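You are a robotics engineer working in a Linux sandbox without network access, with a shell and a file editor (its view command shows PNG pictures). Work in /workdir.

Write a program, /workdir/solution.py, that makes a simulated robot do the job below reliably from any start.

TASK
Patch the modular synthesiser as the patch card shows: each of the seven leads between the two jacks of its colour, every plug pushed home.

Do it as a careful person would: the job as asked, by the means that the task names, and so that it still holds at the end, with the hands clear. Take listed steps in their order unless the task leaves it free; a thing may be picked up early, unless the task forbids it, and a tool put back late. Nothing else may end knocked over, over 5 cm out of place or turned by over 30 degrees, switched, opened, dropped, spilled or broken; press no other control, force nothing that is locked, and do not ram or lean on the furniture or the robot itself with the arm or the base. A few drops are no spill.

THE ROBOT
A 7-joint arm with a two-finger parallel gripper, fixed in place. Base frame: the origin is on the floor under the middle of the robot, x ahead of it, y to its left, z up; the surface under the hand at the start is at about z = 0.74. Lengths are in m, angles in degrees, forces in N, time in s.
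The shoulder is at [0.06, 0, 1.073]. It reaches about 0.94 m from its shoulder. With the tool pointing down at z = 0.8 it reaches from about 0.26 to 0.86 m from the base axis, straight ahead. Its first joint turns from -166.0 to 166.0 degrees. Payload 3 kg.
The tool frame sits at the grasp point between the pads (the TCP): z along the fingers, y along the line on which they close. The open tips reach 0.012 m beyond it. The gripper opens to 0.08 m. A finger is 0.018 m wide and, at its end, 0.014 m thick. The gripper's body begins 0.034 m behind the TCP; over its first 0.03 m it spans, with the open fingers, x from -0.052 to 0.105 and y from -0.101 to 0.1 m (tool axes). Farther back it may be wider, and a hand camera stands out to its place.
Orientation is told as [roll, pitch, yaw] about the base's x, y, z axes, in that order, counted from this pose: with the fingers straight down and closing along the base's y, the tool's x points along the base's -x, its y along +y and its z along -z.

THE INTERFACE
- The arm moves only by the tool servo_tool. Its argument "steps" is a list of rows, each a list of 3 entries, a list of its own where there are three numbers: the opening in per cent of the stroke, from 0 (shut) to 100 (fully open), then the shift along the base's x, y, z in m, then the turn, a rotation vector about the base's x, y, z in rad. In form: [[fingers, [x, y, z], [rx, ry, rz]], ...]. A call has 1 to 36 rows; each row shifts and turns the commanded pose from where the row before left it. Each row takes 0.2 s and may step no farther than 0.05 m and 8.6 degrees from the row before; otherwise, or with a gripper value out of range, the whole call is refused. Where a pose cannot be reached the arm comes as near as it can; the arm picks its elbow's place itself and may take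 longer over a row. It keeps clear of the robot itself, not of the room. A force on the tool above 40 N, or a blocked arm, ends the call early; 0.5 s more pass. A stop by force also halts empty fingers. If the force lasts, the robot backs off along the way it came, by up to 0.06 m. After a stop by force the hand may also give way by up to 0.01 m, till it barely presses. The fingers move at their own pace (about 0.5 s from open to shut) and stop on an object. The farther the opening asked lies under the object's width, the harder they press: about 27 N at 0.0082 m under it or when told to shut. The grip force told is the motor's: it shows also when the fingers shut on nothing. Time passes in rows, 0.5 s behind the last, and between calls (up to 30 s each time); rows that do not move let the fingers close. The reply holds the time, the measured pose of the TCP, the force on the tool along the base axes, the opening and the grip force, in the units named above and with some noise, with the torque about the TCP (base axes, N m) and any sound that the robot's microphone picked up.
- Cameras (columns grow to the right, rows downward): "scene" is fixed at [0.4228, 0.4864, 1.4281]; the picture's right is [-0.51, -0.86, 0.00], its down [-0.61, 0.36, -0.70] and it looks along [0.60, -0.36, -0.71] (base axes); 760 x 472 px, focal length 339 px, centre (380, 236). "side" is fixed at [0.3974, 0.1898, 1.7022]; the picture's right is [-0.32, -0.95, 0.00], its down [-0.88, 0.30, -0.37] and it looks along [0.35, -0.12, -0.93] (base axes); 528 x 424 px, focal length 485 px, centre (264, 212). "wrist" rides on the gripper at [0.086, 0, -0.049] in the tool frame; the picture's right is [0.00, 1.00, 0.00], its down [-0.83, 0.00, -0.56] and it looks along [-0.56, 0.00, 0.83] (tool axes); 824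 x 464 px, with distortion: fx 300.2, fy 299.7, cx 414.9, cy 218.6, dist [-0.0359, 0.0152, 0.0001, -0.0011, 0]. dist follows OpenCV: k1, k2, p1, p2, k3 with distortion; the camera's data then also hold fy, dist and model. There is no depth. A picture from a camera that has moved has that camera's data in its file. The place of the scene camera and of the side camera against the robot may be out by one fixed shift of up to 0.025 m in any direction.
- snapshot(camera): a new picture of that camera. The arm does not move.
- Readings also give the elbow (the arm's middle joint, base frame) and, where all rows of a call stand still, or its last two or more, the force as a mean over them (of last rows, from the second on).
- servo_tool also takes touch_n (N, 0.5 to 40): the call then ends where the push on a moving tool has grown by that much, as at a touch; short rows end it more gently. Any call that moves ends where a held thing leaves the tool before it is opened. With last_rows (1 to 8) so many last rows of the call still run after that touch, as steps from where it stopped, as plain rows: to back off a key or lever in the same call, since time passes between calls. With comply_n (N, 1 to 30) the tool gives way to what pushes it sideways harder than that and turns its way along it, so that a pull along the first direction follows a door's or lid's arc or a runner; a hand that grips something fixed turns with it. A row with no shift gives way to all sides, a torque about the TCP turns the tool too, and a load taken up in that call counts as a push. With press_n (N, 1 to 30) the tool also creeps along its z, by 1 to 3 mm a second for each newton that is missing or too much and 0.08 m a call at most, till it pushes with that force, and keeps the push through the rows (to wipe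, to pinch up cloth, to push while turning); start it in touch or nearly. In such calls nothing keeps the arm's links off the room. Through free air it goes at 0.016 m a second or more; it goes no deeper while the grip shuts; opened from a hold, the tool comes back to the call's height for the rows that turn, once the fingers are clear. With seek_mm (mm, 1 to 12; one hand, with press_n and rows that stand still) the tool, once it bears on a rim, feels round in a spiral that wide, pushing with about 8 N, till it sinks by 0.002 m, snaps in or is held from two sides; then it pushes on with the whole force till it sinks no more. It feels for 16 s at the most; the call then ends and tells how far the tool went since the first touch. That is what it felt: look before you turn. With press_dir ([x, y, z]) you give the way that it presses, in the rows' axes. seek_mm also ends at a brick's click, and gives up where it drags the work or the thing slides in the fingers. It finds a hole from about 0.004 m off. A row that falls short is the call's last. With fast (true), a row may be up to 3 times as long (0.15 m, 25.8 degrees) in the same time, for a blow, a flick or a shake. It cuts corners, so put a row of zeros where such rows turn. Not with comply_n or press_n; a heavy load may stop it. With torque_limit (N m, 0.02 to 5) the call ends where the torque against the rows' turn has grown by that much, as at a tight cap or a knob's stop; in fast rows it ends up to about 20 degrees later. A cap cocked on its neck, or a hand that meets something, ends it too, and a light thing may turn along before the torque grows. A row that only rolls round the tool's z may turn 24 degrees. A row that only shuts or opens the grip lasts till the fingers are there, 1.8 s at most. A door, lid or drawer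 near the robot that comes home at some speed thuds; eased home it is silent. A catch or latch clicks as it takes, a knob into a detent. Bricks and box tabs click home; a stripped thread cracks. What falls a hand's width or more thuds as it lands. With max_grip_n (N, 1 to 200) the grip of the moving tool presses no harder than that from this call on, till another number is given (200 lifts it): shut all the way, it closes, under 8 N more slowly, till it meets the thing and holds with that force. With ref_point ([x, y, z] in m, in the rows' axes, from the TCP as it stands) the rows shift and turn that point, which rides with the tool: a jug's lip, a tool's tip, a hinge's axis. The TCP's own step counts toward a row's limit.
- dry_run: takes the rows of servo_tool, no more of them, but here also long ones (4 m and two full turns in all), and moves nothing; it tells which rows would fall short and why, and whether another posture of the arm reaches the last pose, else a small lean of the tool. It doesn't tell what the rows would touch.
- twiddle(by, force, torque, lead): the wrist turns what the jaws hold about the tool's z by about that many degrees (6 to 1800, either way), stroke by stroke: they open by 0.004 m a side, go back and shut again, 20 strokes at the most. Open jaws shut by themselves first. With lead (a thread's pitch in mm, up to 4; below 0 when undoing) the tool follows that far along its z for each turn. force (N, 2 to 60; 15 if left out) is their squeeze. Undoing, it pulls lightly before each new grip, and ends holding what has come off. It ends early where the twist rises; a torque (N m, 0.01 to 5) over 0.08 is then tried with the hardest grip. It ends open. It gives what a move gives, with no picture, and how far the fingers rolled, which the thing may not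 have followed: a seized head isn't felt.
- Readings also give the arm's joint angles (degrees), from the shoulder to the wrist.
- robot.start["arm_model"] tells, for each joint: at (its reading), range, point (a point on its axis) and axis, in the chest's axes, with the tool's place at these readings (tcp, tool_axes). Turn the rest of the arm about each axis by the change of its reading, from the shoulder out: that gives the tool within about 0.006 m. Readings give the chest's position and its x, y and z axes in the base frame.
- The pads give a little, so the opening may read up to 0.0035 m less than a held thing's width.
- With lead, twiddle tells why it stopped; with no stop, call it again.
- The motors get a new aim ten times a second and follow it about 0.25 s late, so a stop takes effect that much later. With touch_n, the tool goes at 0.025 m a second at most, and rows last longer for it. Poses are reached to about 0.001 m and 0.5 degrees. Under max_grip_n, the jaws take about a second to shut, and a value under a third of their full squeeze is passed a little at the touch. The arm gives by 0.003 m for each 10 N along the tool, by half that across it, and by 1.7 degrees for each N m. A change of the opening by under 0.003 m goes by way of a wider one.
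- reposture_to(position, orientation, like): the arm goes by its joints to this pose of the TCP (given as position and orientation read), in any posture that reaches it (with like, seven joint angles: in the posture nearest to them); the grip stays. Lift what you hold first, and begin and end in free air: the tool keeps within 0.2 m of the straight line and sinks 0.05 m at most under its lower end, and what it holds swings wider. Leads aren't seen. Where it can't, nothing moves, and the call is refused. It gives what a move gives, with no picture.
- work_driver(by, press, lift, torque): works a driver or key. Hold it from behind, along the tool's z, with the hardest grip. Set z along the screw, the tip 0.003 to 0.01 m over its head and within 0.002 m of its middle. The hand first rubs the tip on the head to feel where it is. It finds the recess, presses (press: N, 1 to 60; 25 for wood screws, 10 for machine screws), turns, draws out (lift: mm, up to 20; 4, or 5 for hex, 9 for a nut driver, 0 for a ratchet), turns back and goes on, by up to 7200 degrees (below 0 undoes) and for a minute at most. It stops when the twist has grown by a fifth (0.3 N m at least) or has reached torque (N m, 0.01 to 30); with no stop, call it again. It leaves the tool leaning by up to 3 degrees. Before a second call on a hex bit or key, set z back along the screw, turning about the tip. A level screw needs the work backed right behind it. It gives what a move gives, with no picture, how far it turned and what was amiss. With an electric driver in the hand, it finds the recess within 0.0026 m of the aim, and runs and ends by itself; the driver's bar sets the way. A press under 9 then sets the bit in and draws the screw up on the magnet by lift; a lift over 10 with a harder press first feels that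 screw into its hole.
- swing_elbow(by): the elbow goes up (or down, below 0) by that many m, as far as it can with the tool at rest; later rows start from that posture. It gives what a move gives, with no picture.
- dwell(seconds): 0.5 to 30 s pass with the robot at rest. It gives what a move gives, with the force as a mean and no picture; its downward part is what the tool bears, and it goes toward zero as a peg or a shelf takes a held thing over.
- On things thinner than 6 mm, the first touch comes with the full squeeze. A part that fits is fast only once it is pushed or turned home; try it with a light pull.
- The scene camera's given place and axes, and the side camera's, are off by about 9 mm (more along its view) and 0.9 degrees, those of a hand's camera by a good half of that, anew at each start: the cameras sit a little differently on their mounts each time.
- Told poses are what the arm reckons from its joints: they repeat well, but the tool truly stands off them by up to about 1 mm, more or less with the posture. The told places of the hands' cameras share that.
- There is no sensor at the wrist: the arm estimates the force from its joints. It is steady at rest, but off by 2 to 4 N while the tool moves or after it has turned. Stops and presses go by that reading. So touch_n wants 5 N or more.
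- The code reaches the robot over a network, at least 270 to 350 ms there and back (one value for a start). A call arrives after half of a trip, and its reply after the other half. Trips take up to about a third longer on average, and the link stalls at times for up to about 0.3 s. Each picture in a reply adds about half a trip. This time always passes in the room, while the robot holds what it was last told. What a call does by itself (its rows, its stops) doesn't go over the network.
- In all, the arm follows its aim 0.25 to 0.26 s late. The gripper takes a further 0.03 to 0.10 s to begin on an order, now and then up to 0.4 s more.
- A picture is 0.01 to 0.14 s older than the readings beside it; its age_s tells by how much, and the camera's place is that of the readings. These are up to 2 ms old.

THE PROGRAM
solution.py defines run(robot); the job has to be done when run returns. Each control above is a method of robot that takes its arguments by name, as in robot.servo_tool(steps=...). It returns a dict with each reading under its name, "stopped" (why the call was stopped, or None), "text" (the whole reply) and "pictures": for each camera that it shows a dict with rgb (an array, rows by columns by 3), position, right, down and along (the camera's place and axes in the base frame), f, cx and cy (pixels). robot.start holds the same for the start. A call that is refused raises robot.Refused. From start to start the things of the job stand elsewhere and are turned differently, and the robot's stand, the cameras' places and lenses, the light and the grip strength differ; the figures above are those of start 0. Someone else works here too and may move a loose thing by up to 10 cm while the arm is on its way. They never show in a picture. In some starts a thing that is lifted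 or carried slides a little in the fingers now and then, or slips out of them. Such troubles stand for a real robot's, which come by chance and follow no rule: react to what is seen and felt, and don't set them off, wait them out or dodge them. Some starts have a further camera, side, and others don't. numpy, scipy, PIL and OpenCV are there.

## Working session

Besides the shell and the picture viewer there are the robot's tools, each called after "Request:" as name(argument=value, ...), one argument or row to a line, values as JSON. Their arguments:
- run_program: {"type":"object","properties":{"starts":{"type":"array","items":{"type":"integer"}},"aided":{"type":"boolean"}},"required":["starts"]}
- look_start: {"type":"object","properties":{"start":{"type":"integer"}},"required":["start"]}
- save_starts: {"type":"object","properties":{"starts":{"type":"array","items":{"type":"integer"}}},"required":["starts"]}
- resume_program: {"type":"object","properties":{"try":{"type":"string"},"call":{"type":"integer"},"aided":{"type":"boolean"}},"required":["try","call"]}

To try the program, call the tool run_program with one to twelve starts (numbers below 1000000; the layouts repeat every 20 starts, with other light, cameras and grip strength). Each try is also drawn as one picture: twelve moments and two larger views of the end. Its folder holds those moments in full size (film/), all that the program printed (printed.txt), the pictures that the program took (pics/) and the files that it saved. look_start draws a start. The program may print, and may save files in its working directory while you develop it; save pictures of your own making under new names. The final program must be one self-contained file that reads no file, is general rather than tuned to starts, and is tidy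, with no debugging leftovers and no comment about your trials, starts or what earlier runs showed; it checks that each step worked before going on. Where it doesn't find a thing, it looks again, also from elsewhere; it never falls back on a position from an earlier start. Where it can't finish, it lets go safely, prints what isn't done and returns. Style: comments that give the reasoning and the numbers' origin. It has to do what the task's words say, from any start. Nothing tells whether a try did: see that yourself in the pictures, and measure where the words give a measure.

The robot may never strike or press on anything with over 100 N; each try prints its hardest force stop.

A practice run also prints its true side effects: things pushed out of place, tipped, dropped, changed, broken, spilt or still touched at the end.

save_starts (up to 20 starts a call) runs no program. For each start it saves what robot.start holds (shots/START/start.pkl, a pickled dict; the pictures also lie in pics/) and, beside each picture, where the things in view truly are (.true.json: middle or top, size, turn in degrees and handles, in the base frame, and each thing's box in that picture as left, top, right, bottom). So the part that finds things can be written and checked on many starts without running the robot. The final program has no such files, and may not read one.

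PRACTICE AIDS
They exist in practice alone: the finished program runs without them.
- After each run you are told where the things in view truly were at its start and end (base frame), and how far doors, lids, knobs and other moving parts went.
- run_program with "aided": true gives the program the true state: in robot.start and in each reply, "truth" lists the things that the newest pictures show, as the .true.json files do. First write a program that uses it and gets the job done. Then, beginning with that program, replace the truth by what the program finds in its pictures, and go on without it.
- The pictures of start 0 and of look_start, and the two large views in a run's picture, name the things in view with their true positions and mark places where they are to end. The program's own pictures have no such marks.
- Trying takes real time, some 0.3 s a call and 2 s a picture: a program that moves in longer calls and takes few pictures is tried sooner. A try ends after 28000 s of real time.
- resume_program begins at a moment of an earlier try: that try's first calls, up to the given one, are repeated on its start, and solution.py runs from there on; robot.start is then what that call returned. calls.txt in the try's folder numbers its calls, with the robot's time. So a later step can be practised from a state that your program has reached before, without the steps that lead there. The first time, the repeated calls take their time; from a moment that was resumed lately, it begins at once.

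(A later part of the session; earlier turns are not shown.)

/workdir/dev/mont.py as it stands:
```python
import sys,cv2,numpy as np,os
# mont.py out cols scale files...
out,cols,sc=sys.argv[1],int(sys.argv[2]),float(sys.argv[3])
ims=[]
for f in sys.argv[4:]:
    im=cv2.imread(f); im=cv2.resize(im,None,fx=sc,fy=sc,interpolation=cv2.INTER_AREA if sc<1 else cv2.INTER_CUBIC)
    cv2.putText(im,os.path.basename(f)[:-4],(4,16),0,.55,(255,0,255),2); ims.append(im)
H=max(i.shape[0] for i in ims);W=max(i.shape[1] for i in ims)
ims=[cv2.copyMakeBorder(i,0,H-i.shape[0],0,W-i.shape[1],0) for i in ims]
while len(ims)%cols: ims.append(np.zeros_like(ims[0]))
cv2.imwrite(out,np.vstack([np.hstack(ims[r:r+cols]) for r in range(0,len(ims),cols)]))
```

```bash
cd /workdir; grep -E "^(POKE|PUSH|PULL)|click|sound|hear" runs/007_start0/printed.txt | cut -c1-250; P=runs/007_start0/pics;  python3 dev/mont.py pics/a.png 2 1 $(ls $P/*wrist.png | tail -5) $(ls $P/*scene.png | tail -1)
```

```text
POKE 0 0 [-0.2 -0.8  3.2] [ 0.3 -0.4 -3. ] [ 1.4 -2.   1.1]
POKE 0 1 [-1.   0.4  2.9] [ 0.  -0.3 -4.1] [ 0.2 -1.3  4.4]
POKE 0 1.6 [-0.5  0.9  3.1] [ 0.2  0.4 -4.2] [-1.3  0.7  2.8]
POKE 0 2.2 [-0.3  1.5  2.6] [ 0.2  0.9 -4.2] [-2.1 -1.6  2.7]
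POKE 0 -1 [-0.4 -1.5  2.6] [-0.2 -0.2 -1.8] [ 1.6 -0.5  6.8]
POKE 0 -1.6 [-0.2 -1.6  2.6] [ 0.5 -1.8 -4.2] [ 1.5 -1.4  4.4]
POKE 0 -2.2 [ 0.1 -2.9  2. ] [ 0.4 -2.3 -4.3] [ 2.5 -2.3  2.9]
POKE 1 0 [ 0.6 -0.9  1.7] [ 0.5 -1.2 -4.8] [-2.  -1.2  5.2]
POKE 1.6 0 [ 0.7 -0.9  1.4] [ 0.7 -0.6 -4.1] [0.5 0.8 2.4]
POKE 2.2 0 [1.7 0.1 1.7] [ 0.9 -0.4 -4.6] [0.8 2.8 4.5]
POKE -1 0 [-1.6 -0.7  1.3] [ 0.5 -0.4 -4.7] [ 0.6 -1.1  4.6]
POKE -1.6 0 [-1.5 -0.5  1.3] [ 0.1 -0.4 -5. ] [ 1.1 -3.7  5.6]
PUSH -4 [ 0.3 -0.4 -4.7] [-0.47, 0.32, 3.46]
PUSH -7 [ 0.4 -0.3 -8. ] [-1.07, 0.95, 2.21]
PUSH -9 [ 0.1 -0.3 -9.4] [-1.37, 1.08, 5.63]
PUSH -11 [  0.3  -0.1 -10.2] [-1.66, 0.96, 8.51]
PUSH -13 [  0.3  -0.4 -12.2] [0.89, 0.09, 8.36]
err [-0.1 -0.7  1.2] [0.2 0.  0.1] servo 4 {} -> 84.7 [0.6269, 0.096, 0.8082] [0.3, -45.0, 12.9] [-0.4, 1.1, 8.3] 0.009 26.9  wall 1.4 ['mean force: [-0.62, 1.05, 8.22]', 'heard: snap']
PUSH -15 [  0.5  -0.2 -13.8] [-0.62, 1.05, 8.22]
PUSH -17 [  0.4  -0.2 -14.9] [-1.41, 1.18, 11.64]
PUSH -19 [  0.4  -0.1 -14.9] [-1.9, -0.17, 16.45]
PUSH -21 [  0.6  -0.  -16.7] [-0.3, -0.4, 16.63]
PULL -14 [  0.6  -0.5 -16.7] [2.17, 0.07, -0.98]
PULL -12 [  0.5  -0.4 -16.4] [-1.29, -0.96, -7.76]
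PULL -10 [  0.4  -0.6 -14.4] [1.46, -1.24, -7.22]
PULL -8 [ 0.2 -0.3 -9.7] [0.3, -2.07, -2.28]
PUSH [  0.4   0.4 -16.9] [0.19, -2.94, 9.14]
```

View /workdir/pics/a.png

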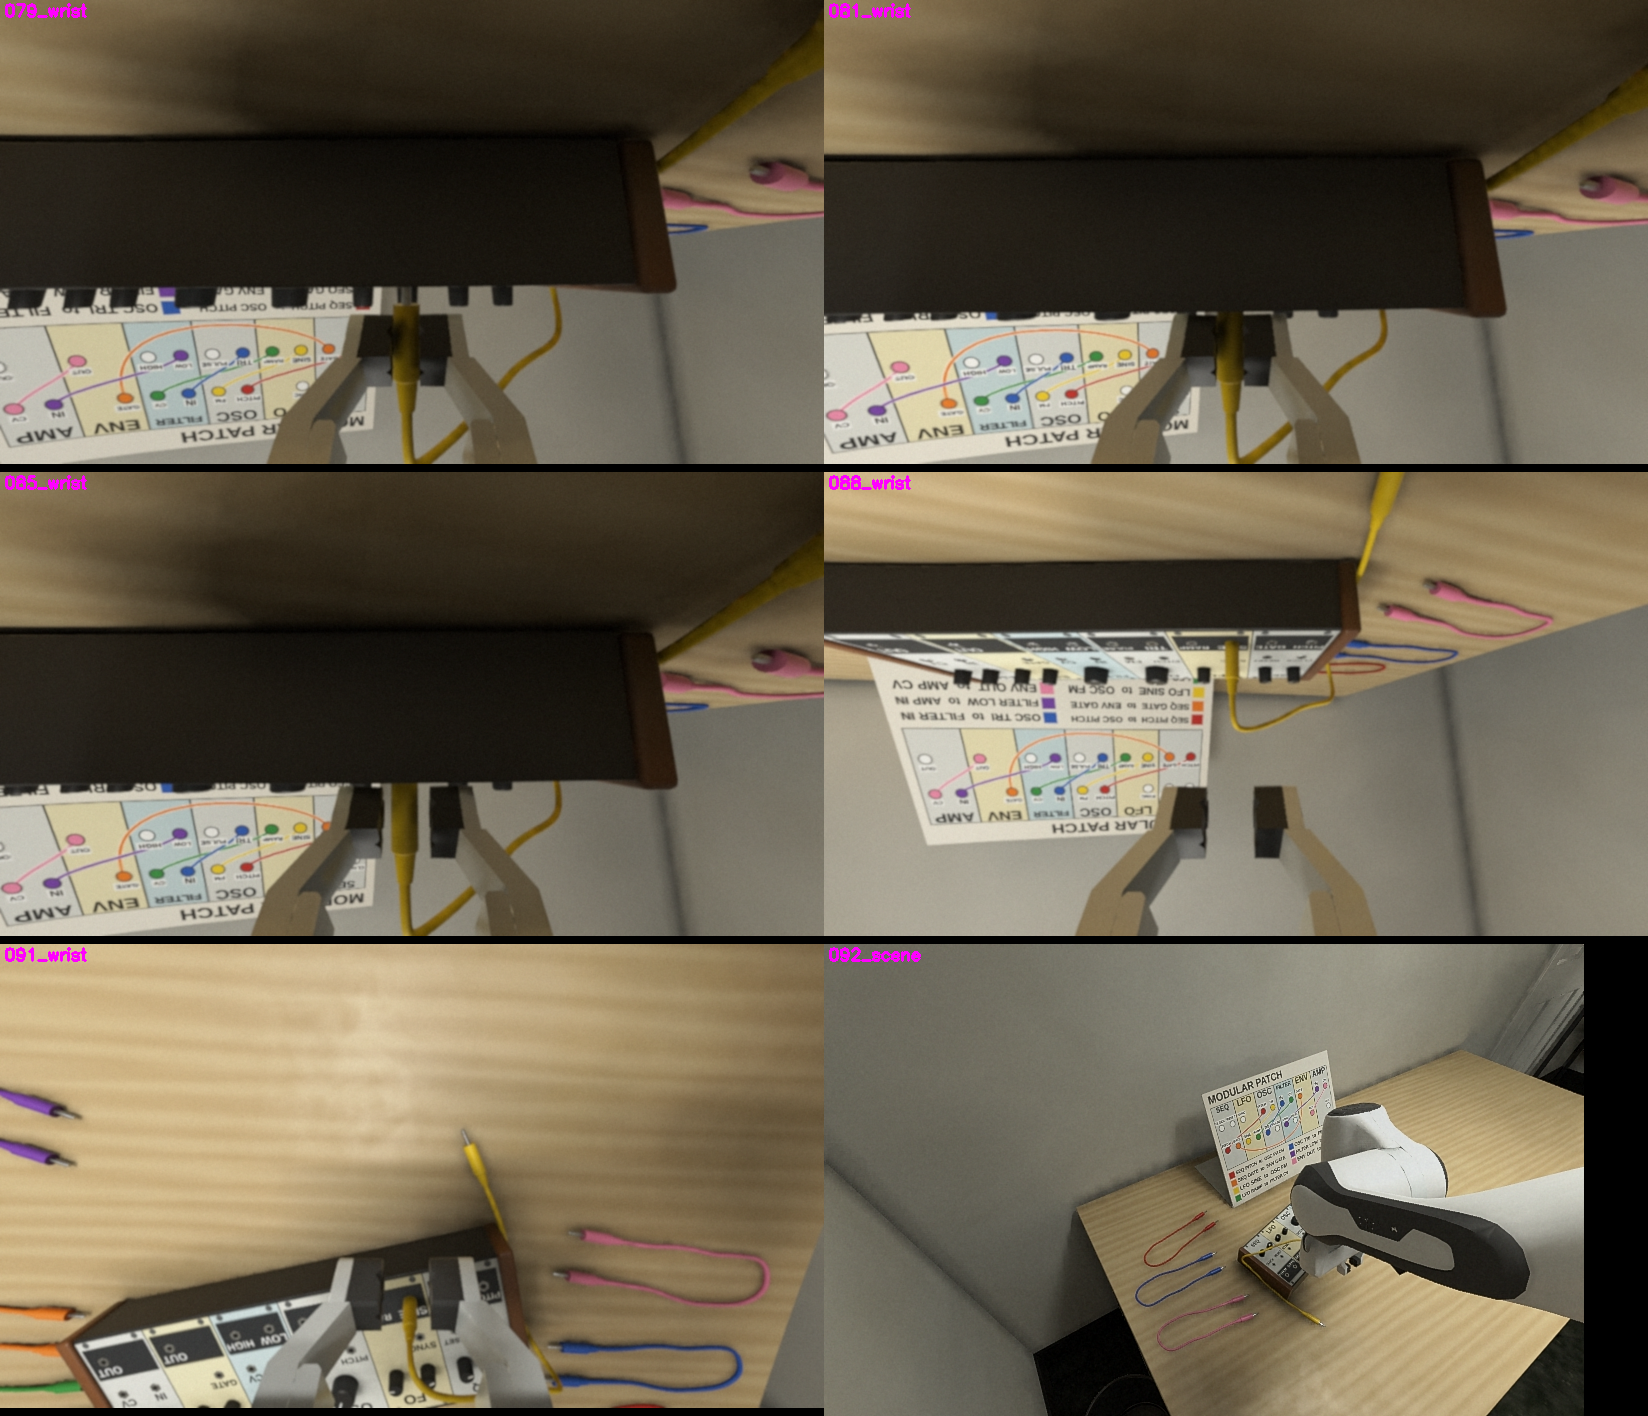

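```bash
cd /workdir; python3 dev/mont.py pics/a.png 3 0.85 shots/{1,2,5,6,8,9,10,11,14,15,16,17}/pics/000_scene.png; python3 dev/mont.py pics/b.png 3 0.8 shots/{1,2,3,4,5,6,7,8,10,15,16,18}/pics/000_wrist.png
```

```text
(no output)
```

View /workdir/pics/a.png

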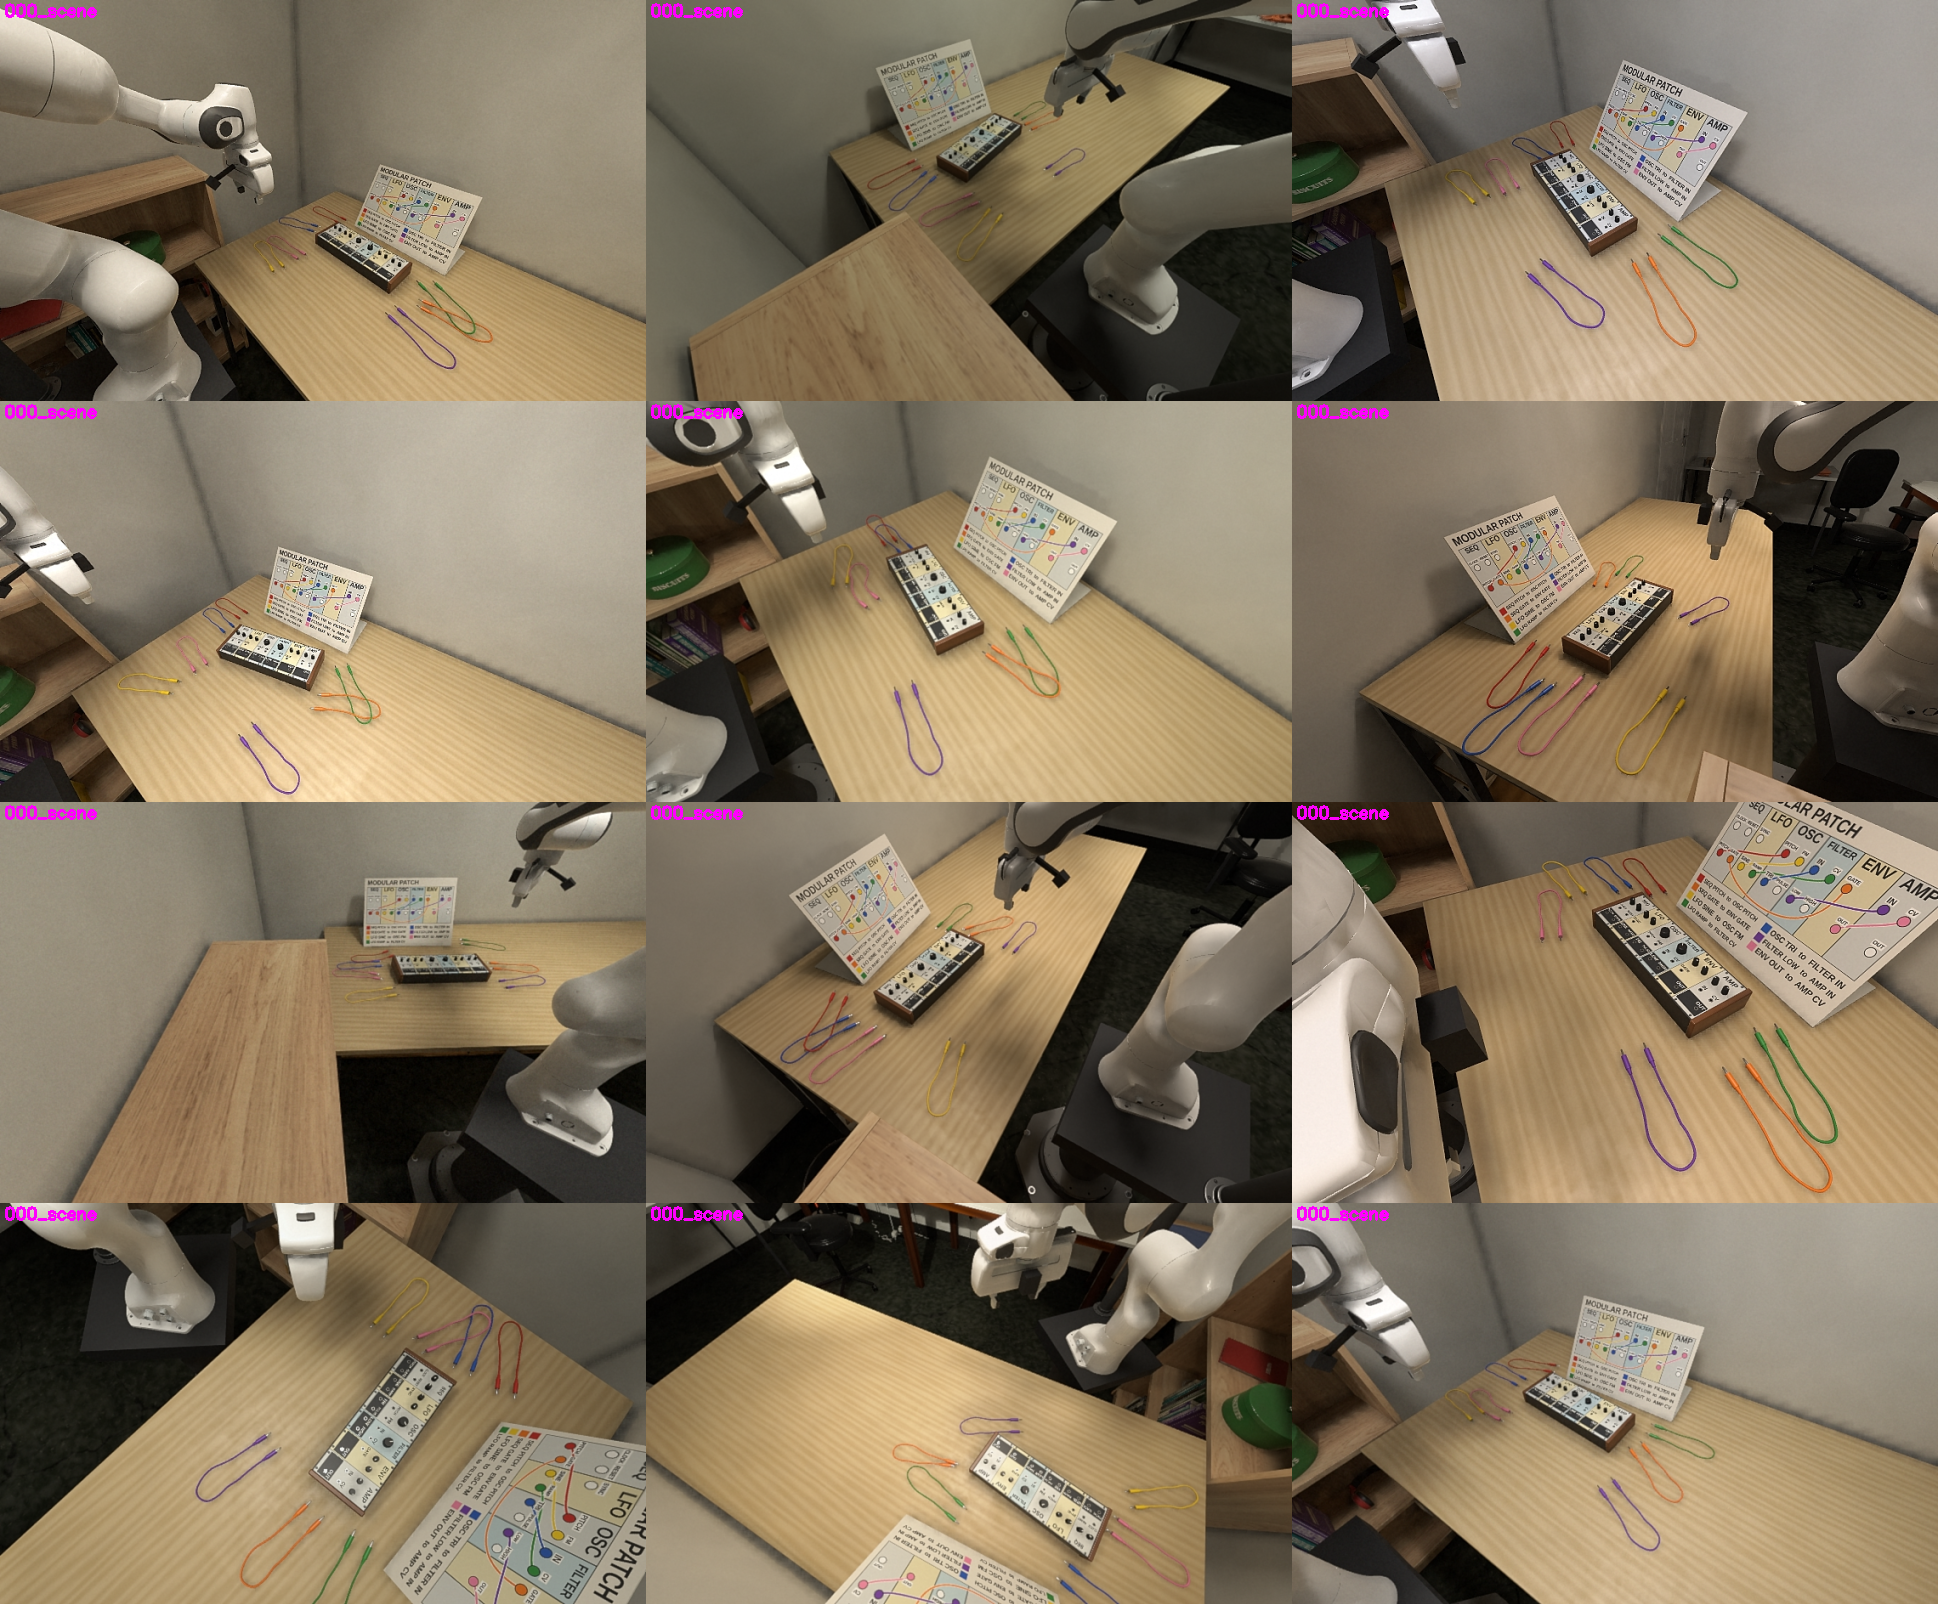

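View /workdir/pics/b.png

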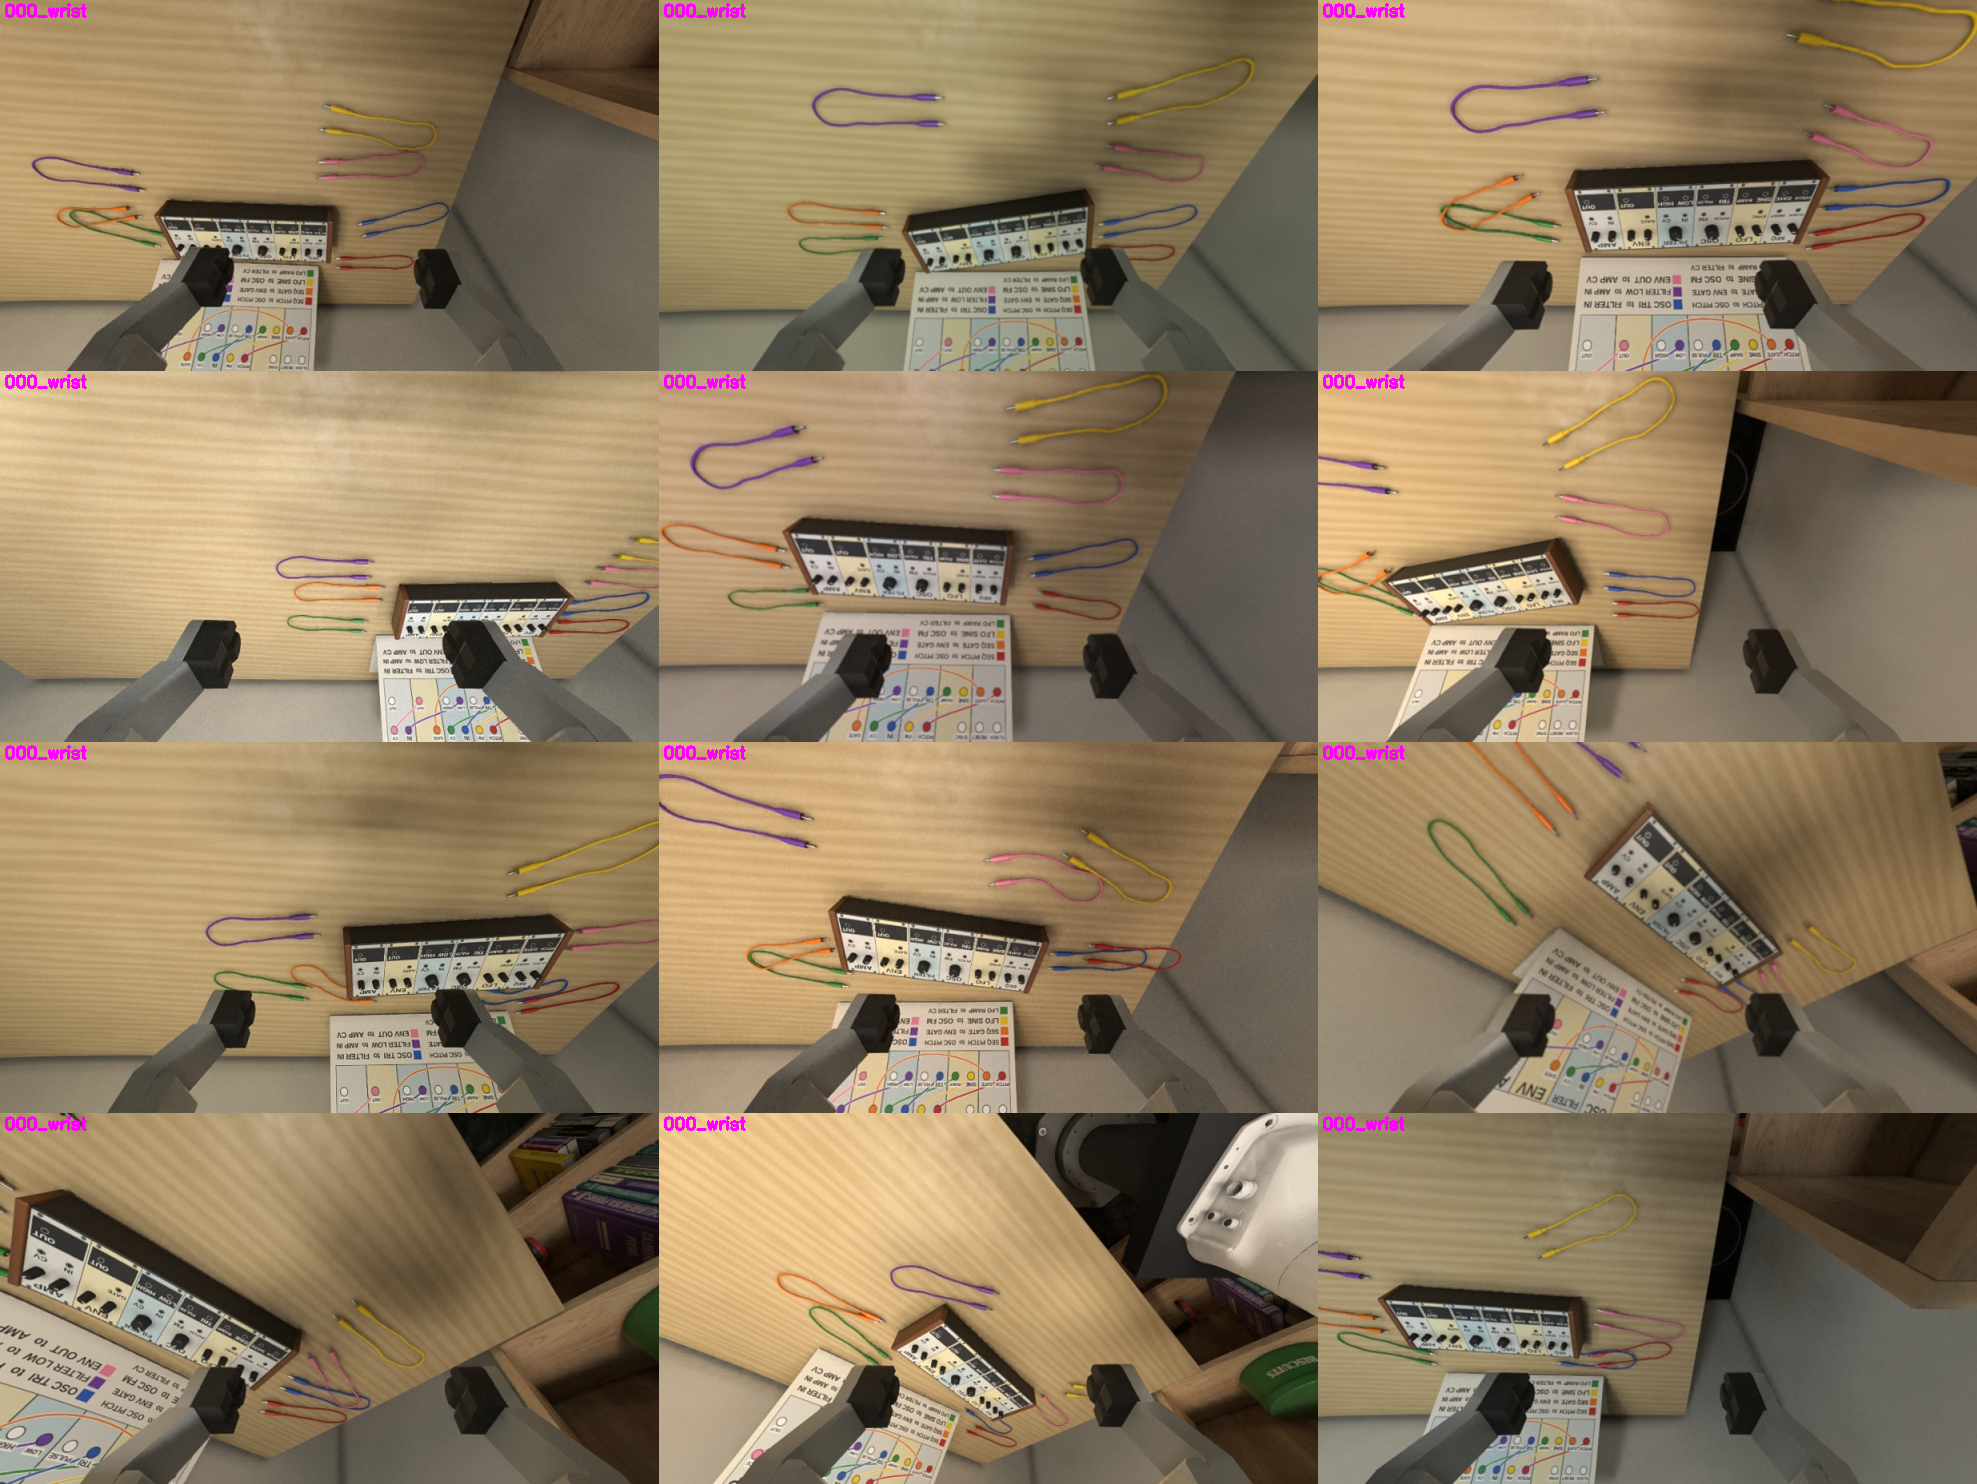

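```bash
cd /workdir; ls; ls dev runs; cat dev/base0.py; cat dev/geo.py; cat dev/ba0.py
```

```text
dev
pics
runs
shots
solution.py
start0
dev:
ba0.py
base0.py
e1.py
e2.py
e3.py
e4.py
e5.py
geo.py
mont.py
t1.py

runs:
002_start0
003_start0
004_start0
005_start0
006_start0
007_start0
import numpy as np, cv2, pickle, time
from scipy.spatial.transform import Rotation as Rot
R0 = np.diag([-1.0, 1.0, -1.0])
def rot(axis, deg): return Rot.from_euler(axis, deg, degrees=True).as_matrix()
def pose_of(r): return np.array(r['position']), Rot.from_euler('xyz', r['orientation'], degrees=True).as_matrix() @ R0
def ori(yaw, lean, roll=0):
    "lean>0: the fingers point towards tool +x side (camera goes up)"
    return rot('z', yaw) @ rot('x',roll) @ rot('y', lean) @ R0
class Arm:
    def __init__(s, robot):
        s.robot = robot; s.r = robot.start; s.grip = 100 if s.r['width']>0.07 else 0; s.n = 0; s.log=[]; s.cp,s.cR=pose_of(s.r)
    def pose(s): return pose_of(s.r)
    def servo(s, rows, **k):
        t=time.time()
        s.r = s.robot.servo_tool(steps=rows, **k)
        for g,d,w in rows: s.cp=s.cp+d; s.cR=Rot.from_rotvec(w).as_matrix()@s.cR
        if s.r['stopped'] or 'press_n' in k or 'out of reach' in s.r['text']: s.cp,s.cR=s.pose()
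        p,R=s.pose(); print('err',((p-s.cp)*1000).round(1),np.degrees(Rot.from_matrix(R@s.cR.T).as_rotvec()).round(1),end=' ')
        print('servo',len(rows),k,'->',s.r['t'],s.r['position'],s.r['orientation'],s.r['contact_force'],s.r['width'],s.r['gripper_force'],(s.r['stopped'] or '')[:20],'wall %.1f'%(time.time()-t), [l for l in s.r['text'].split('\n') if l.split(':')[0] not in ('t','position','orientation','contact_force','ft_torque','width','gripper_force','joint angles','elbow','chest position','chest axes','stops so far') and not l.startswith(('joints allow','stopped in'))])
        return s.r
    def move(s, p, R=None, step=0.04, turn=7.0, tail=0, **k):
        p0, Ra = s.cp, s.cR
        if R is None: R = Ra
        d = np.array(p) - p0; w = Rot.from_matrix(R @ Ra.T).as_rotvec()
        n = int(max(1, np.ceil(np.linalg.norm(d) / step), np.ceil(np.degrees(np.linalg.norm(w)) / turn)))
        rows = [[s.grip, list(map(float,d / n)), list(map(float,w / n))]] * n + [[s.grip,[0,0,0],[0,0,0]]]*tail
        for i in range(0,len(rows),36):
            s.servo(rows[i:i+36], **k)
            if s.r['stopped']: break
        return s.r
    def fingers(s, g, n=3, **k):
        s.grip = g
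        return s.servo([[g,[0,0,0],[0,0,0]]]*n, **k)
    def snap(s, cam='wrist', tag=''):
        t=time.time()
        r = s.robot.snapshot(camera=cam)
        p = r['pictures'][cam]; s.tr=r
        pickle.dump(dict(pic=p, r={k:v for k,v in s.r.items() if k!='pictures'}, snap={k:v for k,v in r.items() if k!='pictures'}), open('s%03d_%s%s.pkl' % (s.n, cam, tag), 'wb'))
        print('snap',s.n,cam,tag,'wall %.1f'%(time.time()-t))
        s.n += 1
        return p
    def look_from(s, c, R, **k):
        return s.move(np.array(c) - R @ np.array([0.086, 0, -0.049]), R, **k)
import numpy as np, cv2, pickle, json
def proj(p, X):
    D = np.asarray(X,float) - p['position']
    z = D@np.array(p['along']); x = D@np.array(p['right'])/z; y = D@np.array(p['down'])/z
    if 'dist' in p:
        k1,k2,p1,p2,k3 = p['dist']; r2=x*x+y*y; g=1+k1*r2+k2*r2*r2+k3*r2**3
        x,y = x*g+2*p1*x*y+p2*(r2+2*x*x), y*g+p1*(r2+2*y*y)+2*p2*x*y
    return np.stack([p['cx']+p['f']*x, p['cy']+p.get('fy',p['f'])*y],-1)
def rect(p, o, yaw, z, ur, vr, res):
    c,s=np.cos(np.radians(yaw)),np.sin(np.radians(yaw))
    U=np.array([s,-c,0]);V=np.array([c,s,0])
    u,v=np.meshgrid(np.arange(ur[0],ur[1],res),np.arange(vr[1],vr[0],-res))
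    X=np.array([o[0],o[1],z])+u[...,None]*U+v[...,None]*V
    q=proj(p,X).astype('f4')
    return cv2.remap(np.ascontiguousarray(p['rgb'][...,::-1]),q[...,0],q[...,1],cv2.INTER_CUBIC)
def load(run,n,cam='wrist'):
    import glob
    return pickle.load(open(glob.glob(f'/workdir/runs/{run}*/s{n:03d}_{cam}*.pkl')[0],'rb'))['pic']
import sys; sys.path.insert(0,'dev')
from geo import *
from scipy.optimize import least_squares
from scipy.spatial.transform import Rotation as Rot
P=[load('002',i) for i in (0,1,2,4,5,6)]
def corr(p,c):
    A=np.array([p['right'],p['down'],p['along']]).T
    q=dict(p); q['position']=p['position']+A@c[:3]; B=A@Rot.from_rotvec(c[3:6]).as_matrix()
    q['right'],q['down'],q['along']=B.T; return q
def W(x,uv):
    c,s=np.cos(np.radians(x[2])),np.sin(np.radians(x[2]))
    return np.array([x[0],x[1],x[3]])+uv[:,:1]*np.array([s,-c,0])+uv[:,1:2]*np.array([c,s,0])
def model(m):
    mod,su,sv,jb,jf=m
    pts=[]
    for k in range(6):
        c=(k-2.5)*mod
        for a in (-1,1):
            for b in (-1,1): pts.append((c+a*su,b*sv))
    for k in (0,1,2,4,5,6,7,8,10,11): pts.append(((k-5.5)*mod/2,jb))
    for k in (0,1,2,3,4,5,6,7,9,11): pts.append(((k-5.5)*mod/2,jf))
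    return np.array(pts)
x=np.array([0.7125,0.0,13.2,0.784]); m=np.array([.056,.0205,.061,-.009,-.043]); c=np.zeros(6)
if len(sys.argv)>1: x[:2]=float(sys.argv[1]),float(sys.argv[2])
res=.00025
def draw():
    ims=[]
    for p in P:
        im=rect(corr(p,c),x[:2],x[2],x[3],(-.19,.19),(-.075,.075),res)
        for u,v in model(m): cv2.drawMarker(im,(int(round((u+.19)/res)),int(round((.075-v)/res))),(0,0,255),0,8)
        ims.append(im)
    cv2.imwrite('pics/a.png',cv2.resize(np.vstack([np.hstack(ims[i:i+2]) for i in (0,2,4)]),None,fx=.66,fy=.66,interpolation=cv2.INTER_AREA))
if len(sys.argv)>3:
  for it,rad in enumerate((10,10,8,8,6,6,5)):
    obs=[]
    for i,p in enumerate(P):
        q=corr(p,c)
        im=rect(q,x[:2],x[2],x[3],(-.19,.19),(-.075,.075),res)[...,1].astype('f4')
        g=np.log(im+10); d=cv2.GaussianBlur(g,(0,0),9)-cv2.GaussianBlur(g,(0,0),5)
        ab=np.array([(int(round((u+.19)/res)),int(round((.075-v)/res))) for u,v in model(m)])
        sh=(0,0)
        if it<4:
            dd=cv2.dilate(d.clip(0,.15),np.ones((7,7)))
            sh=max(((i_,j_) for i_ in range(-40,41,2) for j_ in range(-44,45,2)),key=lambda s:dd[ab[:,1]+s[1],ab[:,0]+s[0]].sum())
        for j,(u,v) in enumerate(model(m)):
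            a,b=ab[j]+sh
            w=d[b-rad:b+rad+1,a-rad:a+rad+1]; k=np.unravel_index(w.argmax(),w.shape)
            if w.max()<0.08 or min(k)==0 or max(k)==2*rad: continue
            dy=.5*(w[k[0]-1,k[1]]-w[k[0]+1,k[1]])/(w[k[0]-1,k[1]]+w[k[0]+1,k[1]]-2*w[k]); dx=.5*(w[k[0],k[1]-1]-w[k[0],k[1]+1])/(w[k[0],k[1]-1]+w[k[0],k[1]+1]-2*w[k])
            uv=np.array([[(a-rad+k[1]+dx)*res-.19,.075-(b-rad+k[0]+dy)*res]])
            obs.append((i,j,proj(q,W(x,uv))[0]))
    def f(z):
        X=W(z[:4],model(z[4:9])); Q=[proj(corr(p,z[9:]),X) for p in P]
        return np.concatenate([np.concatenate([Q[i][j]-o for i,j,o in obs]),z[9:12]/.005*.3,z[12:]/.009*.3])
    r=least_squares(f,np.r_[x,m,c],loss='soft_l1',f_scale=.5,x_scale=np.r_[.001,.001,.1,.001,[.0003]*5,[.001]*3,[.002]*3])
    x,m,c=r.x[:4],r.x[4:9],r.x[9:]
    print(len(obs),np.median(abs(r.fun)).round(2),x.round(4),m.round(5),c.round(4))
draw()
```

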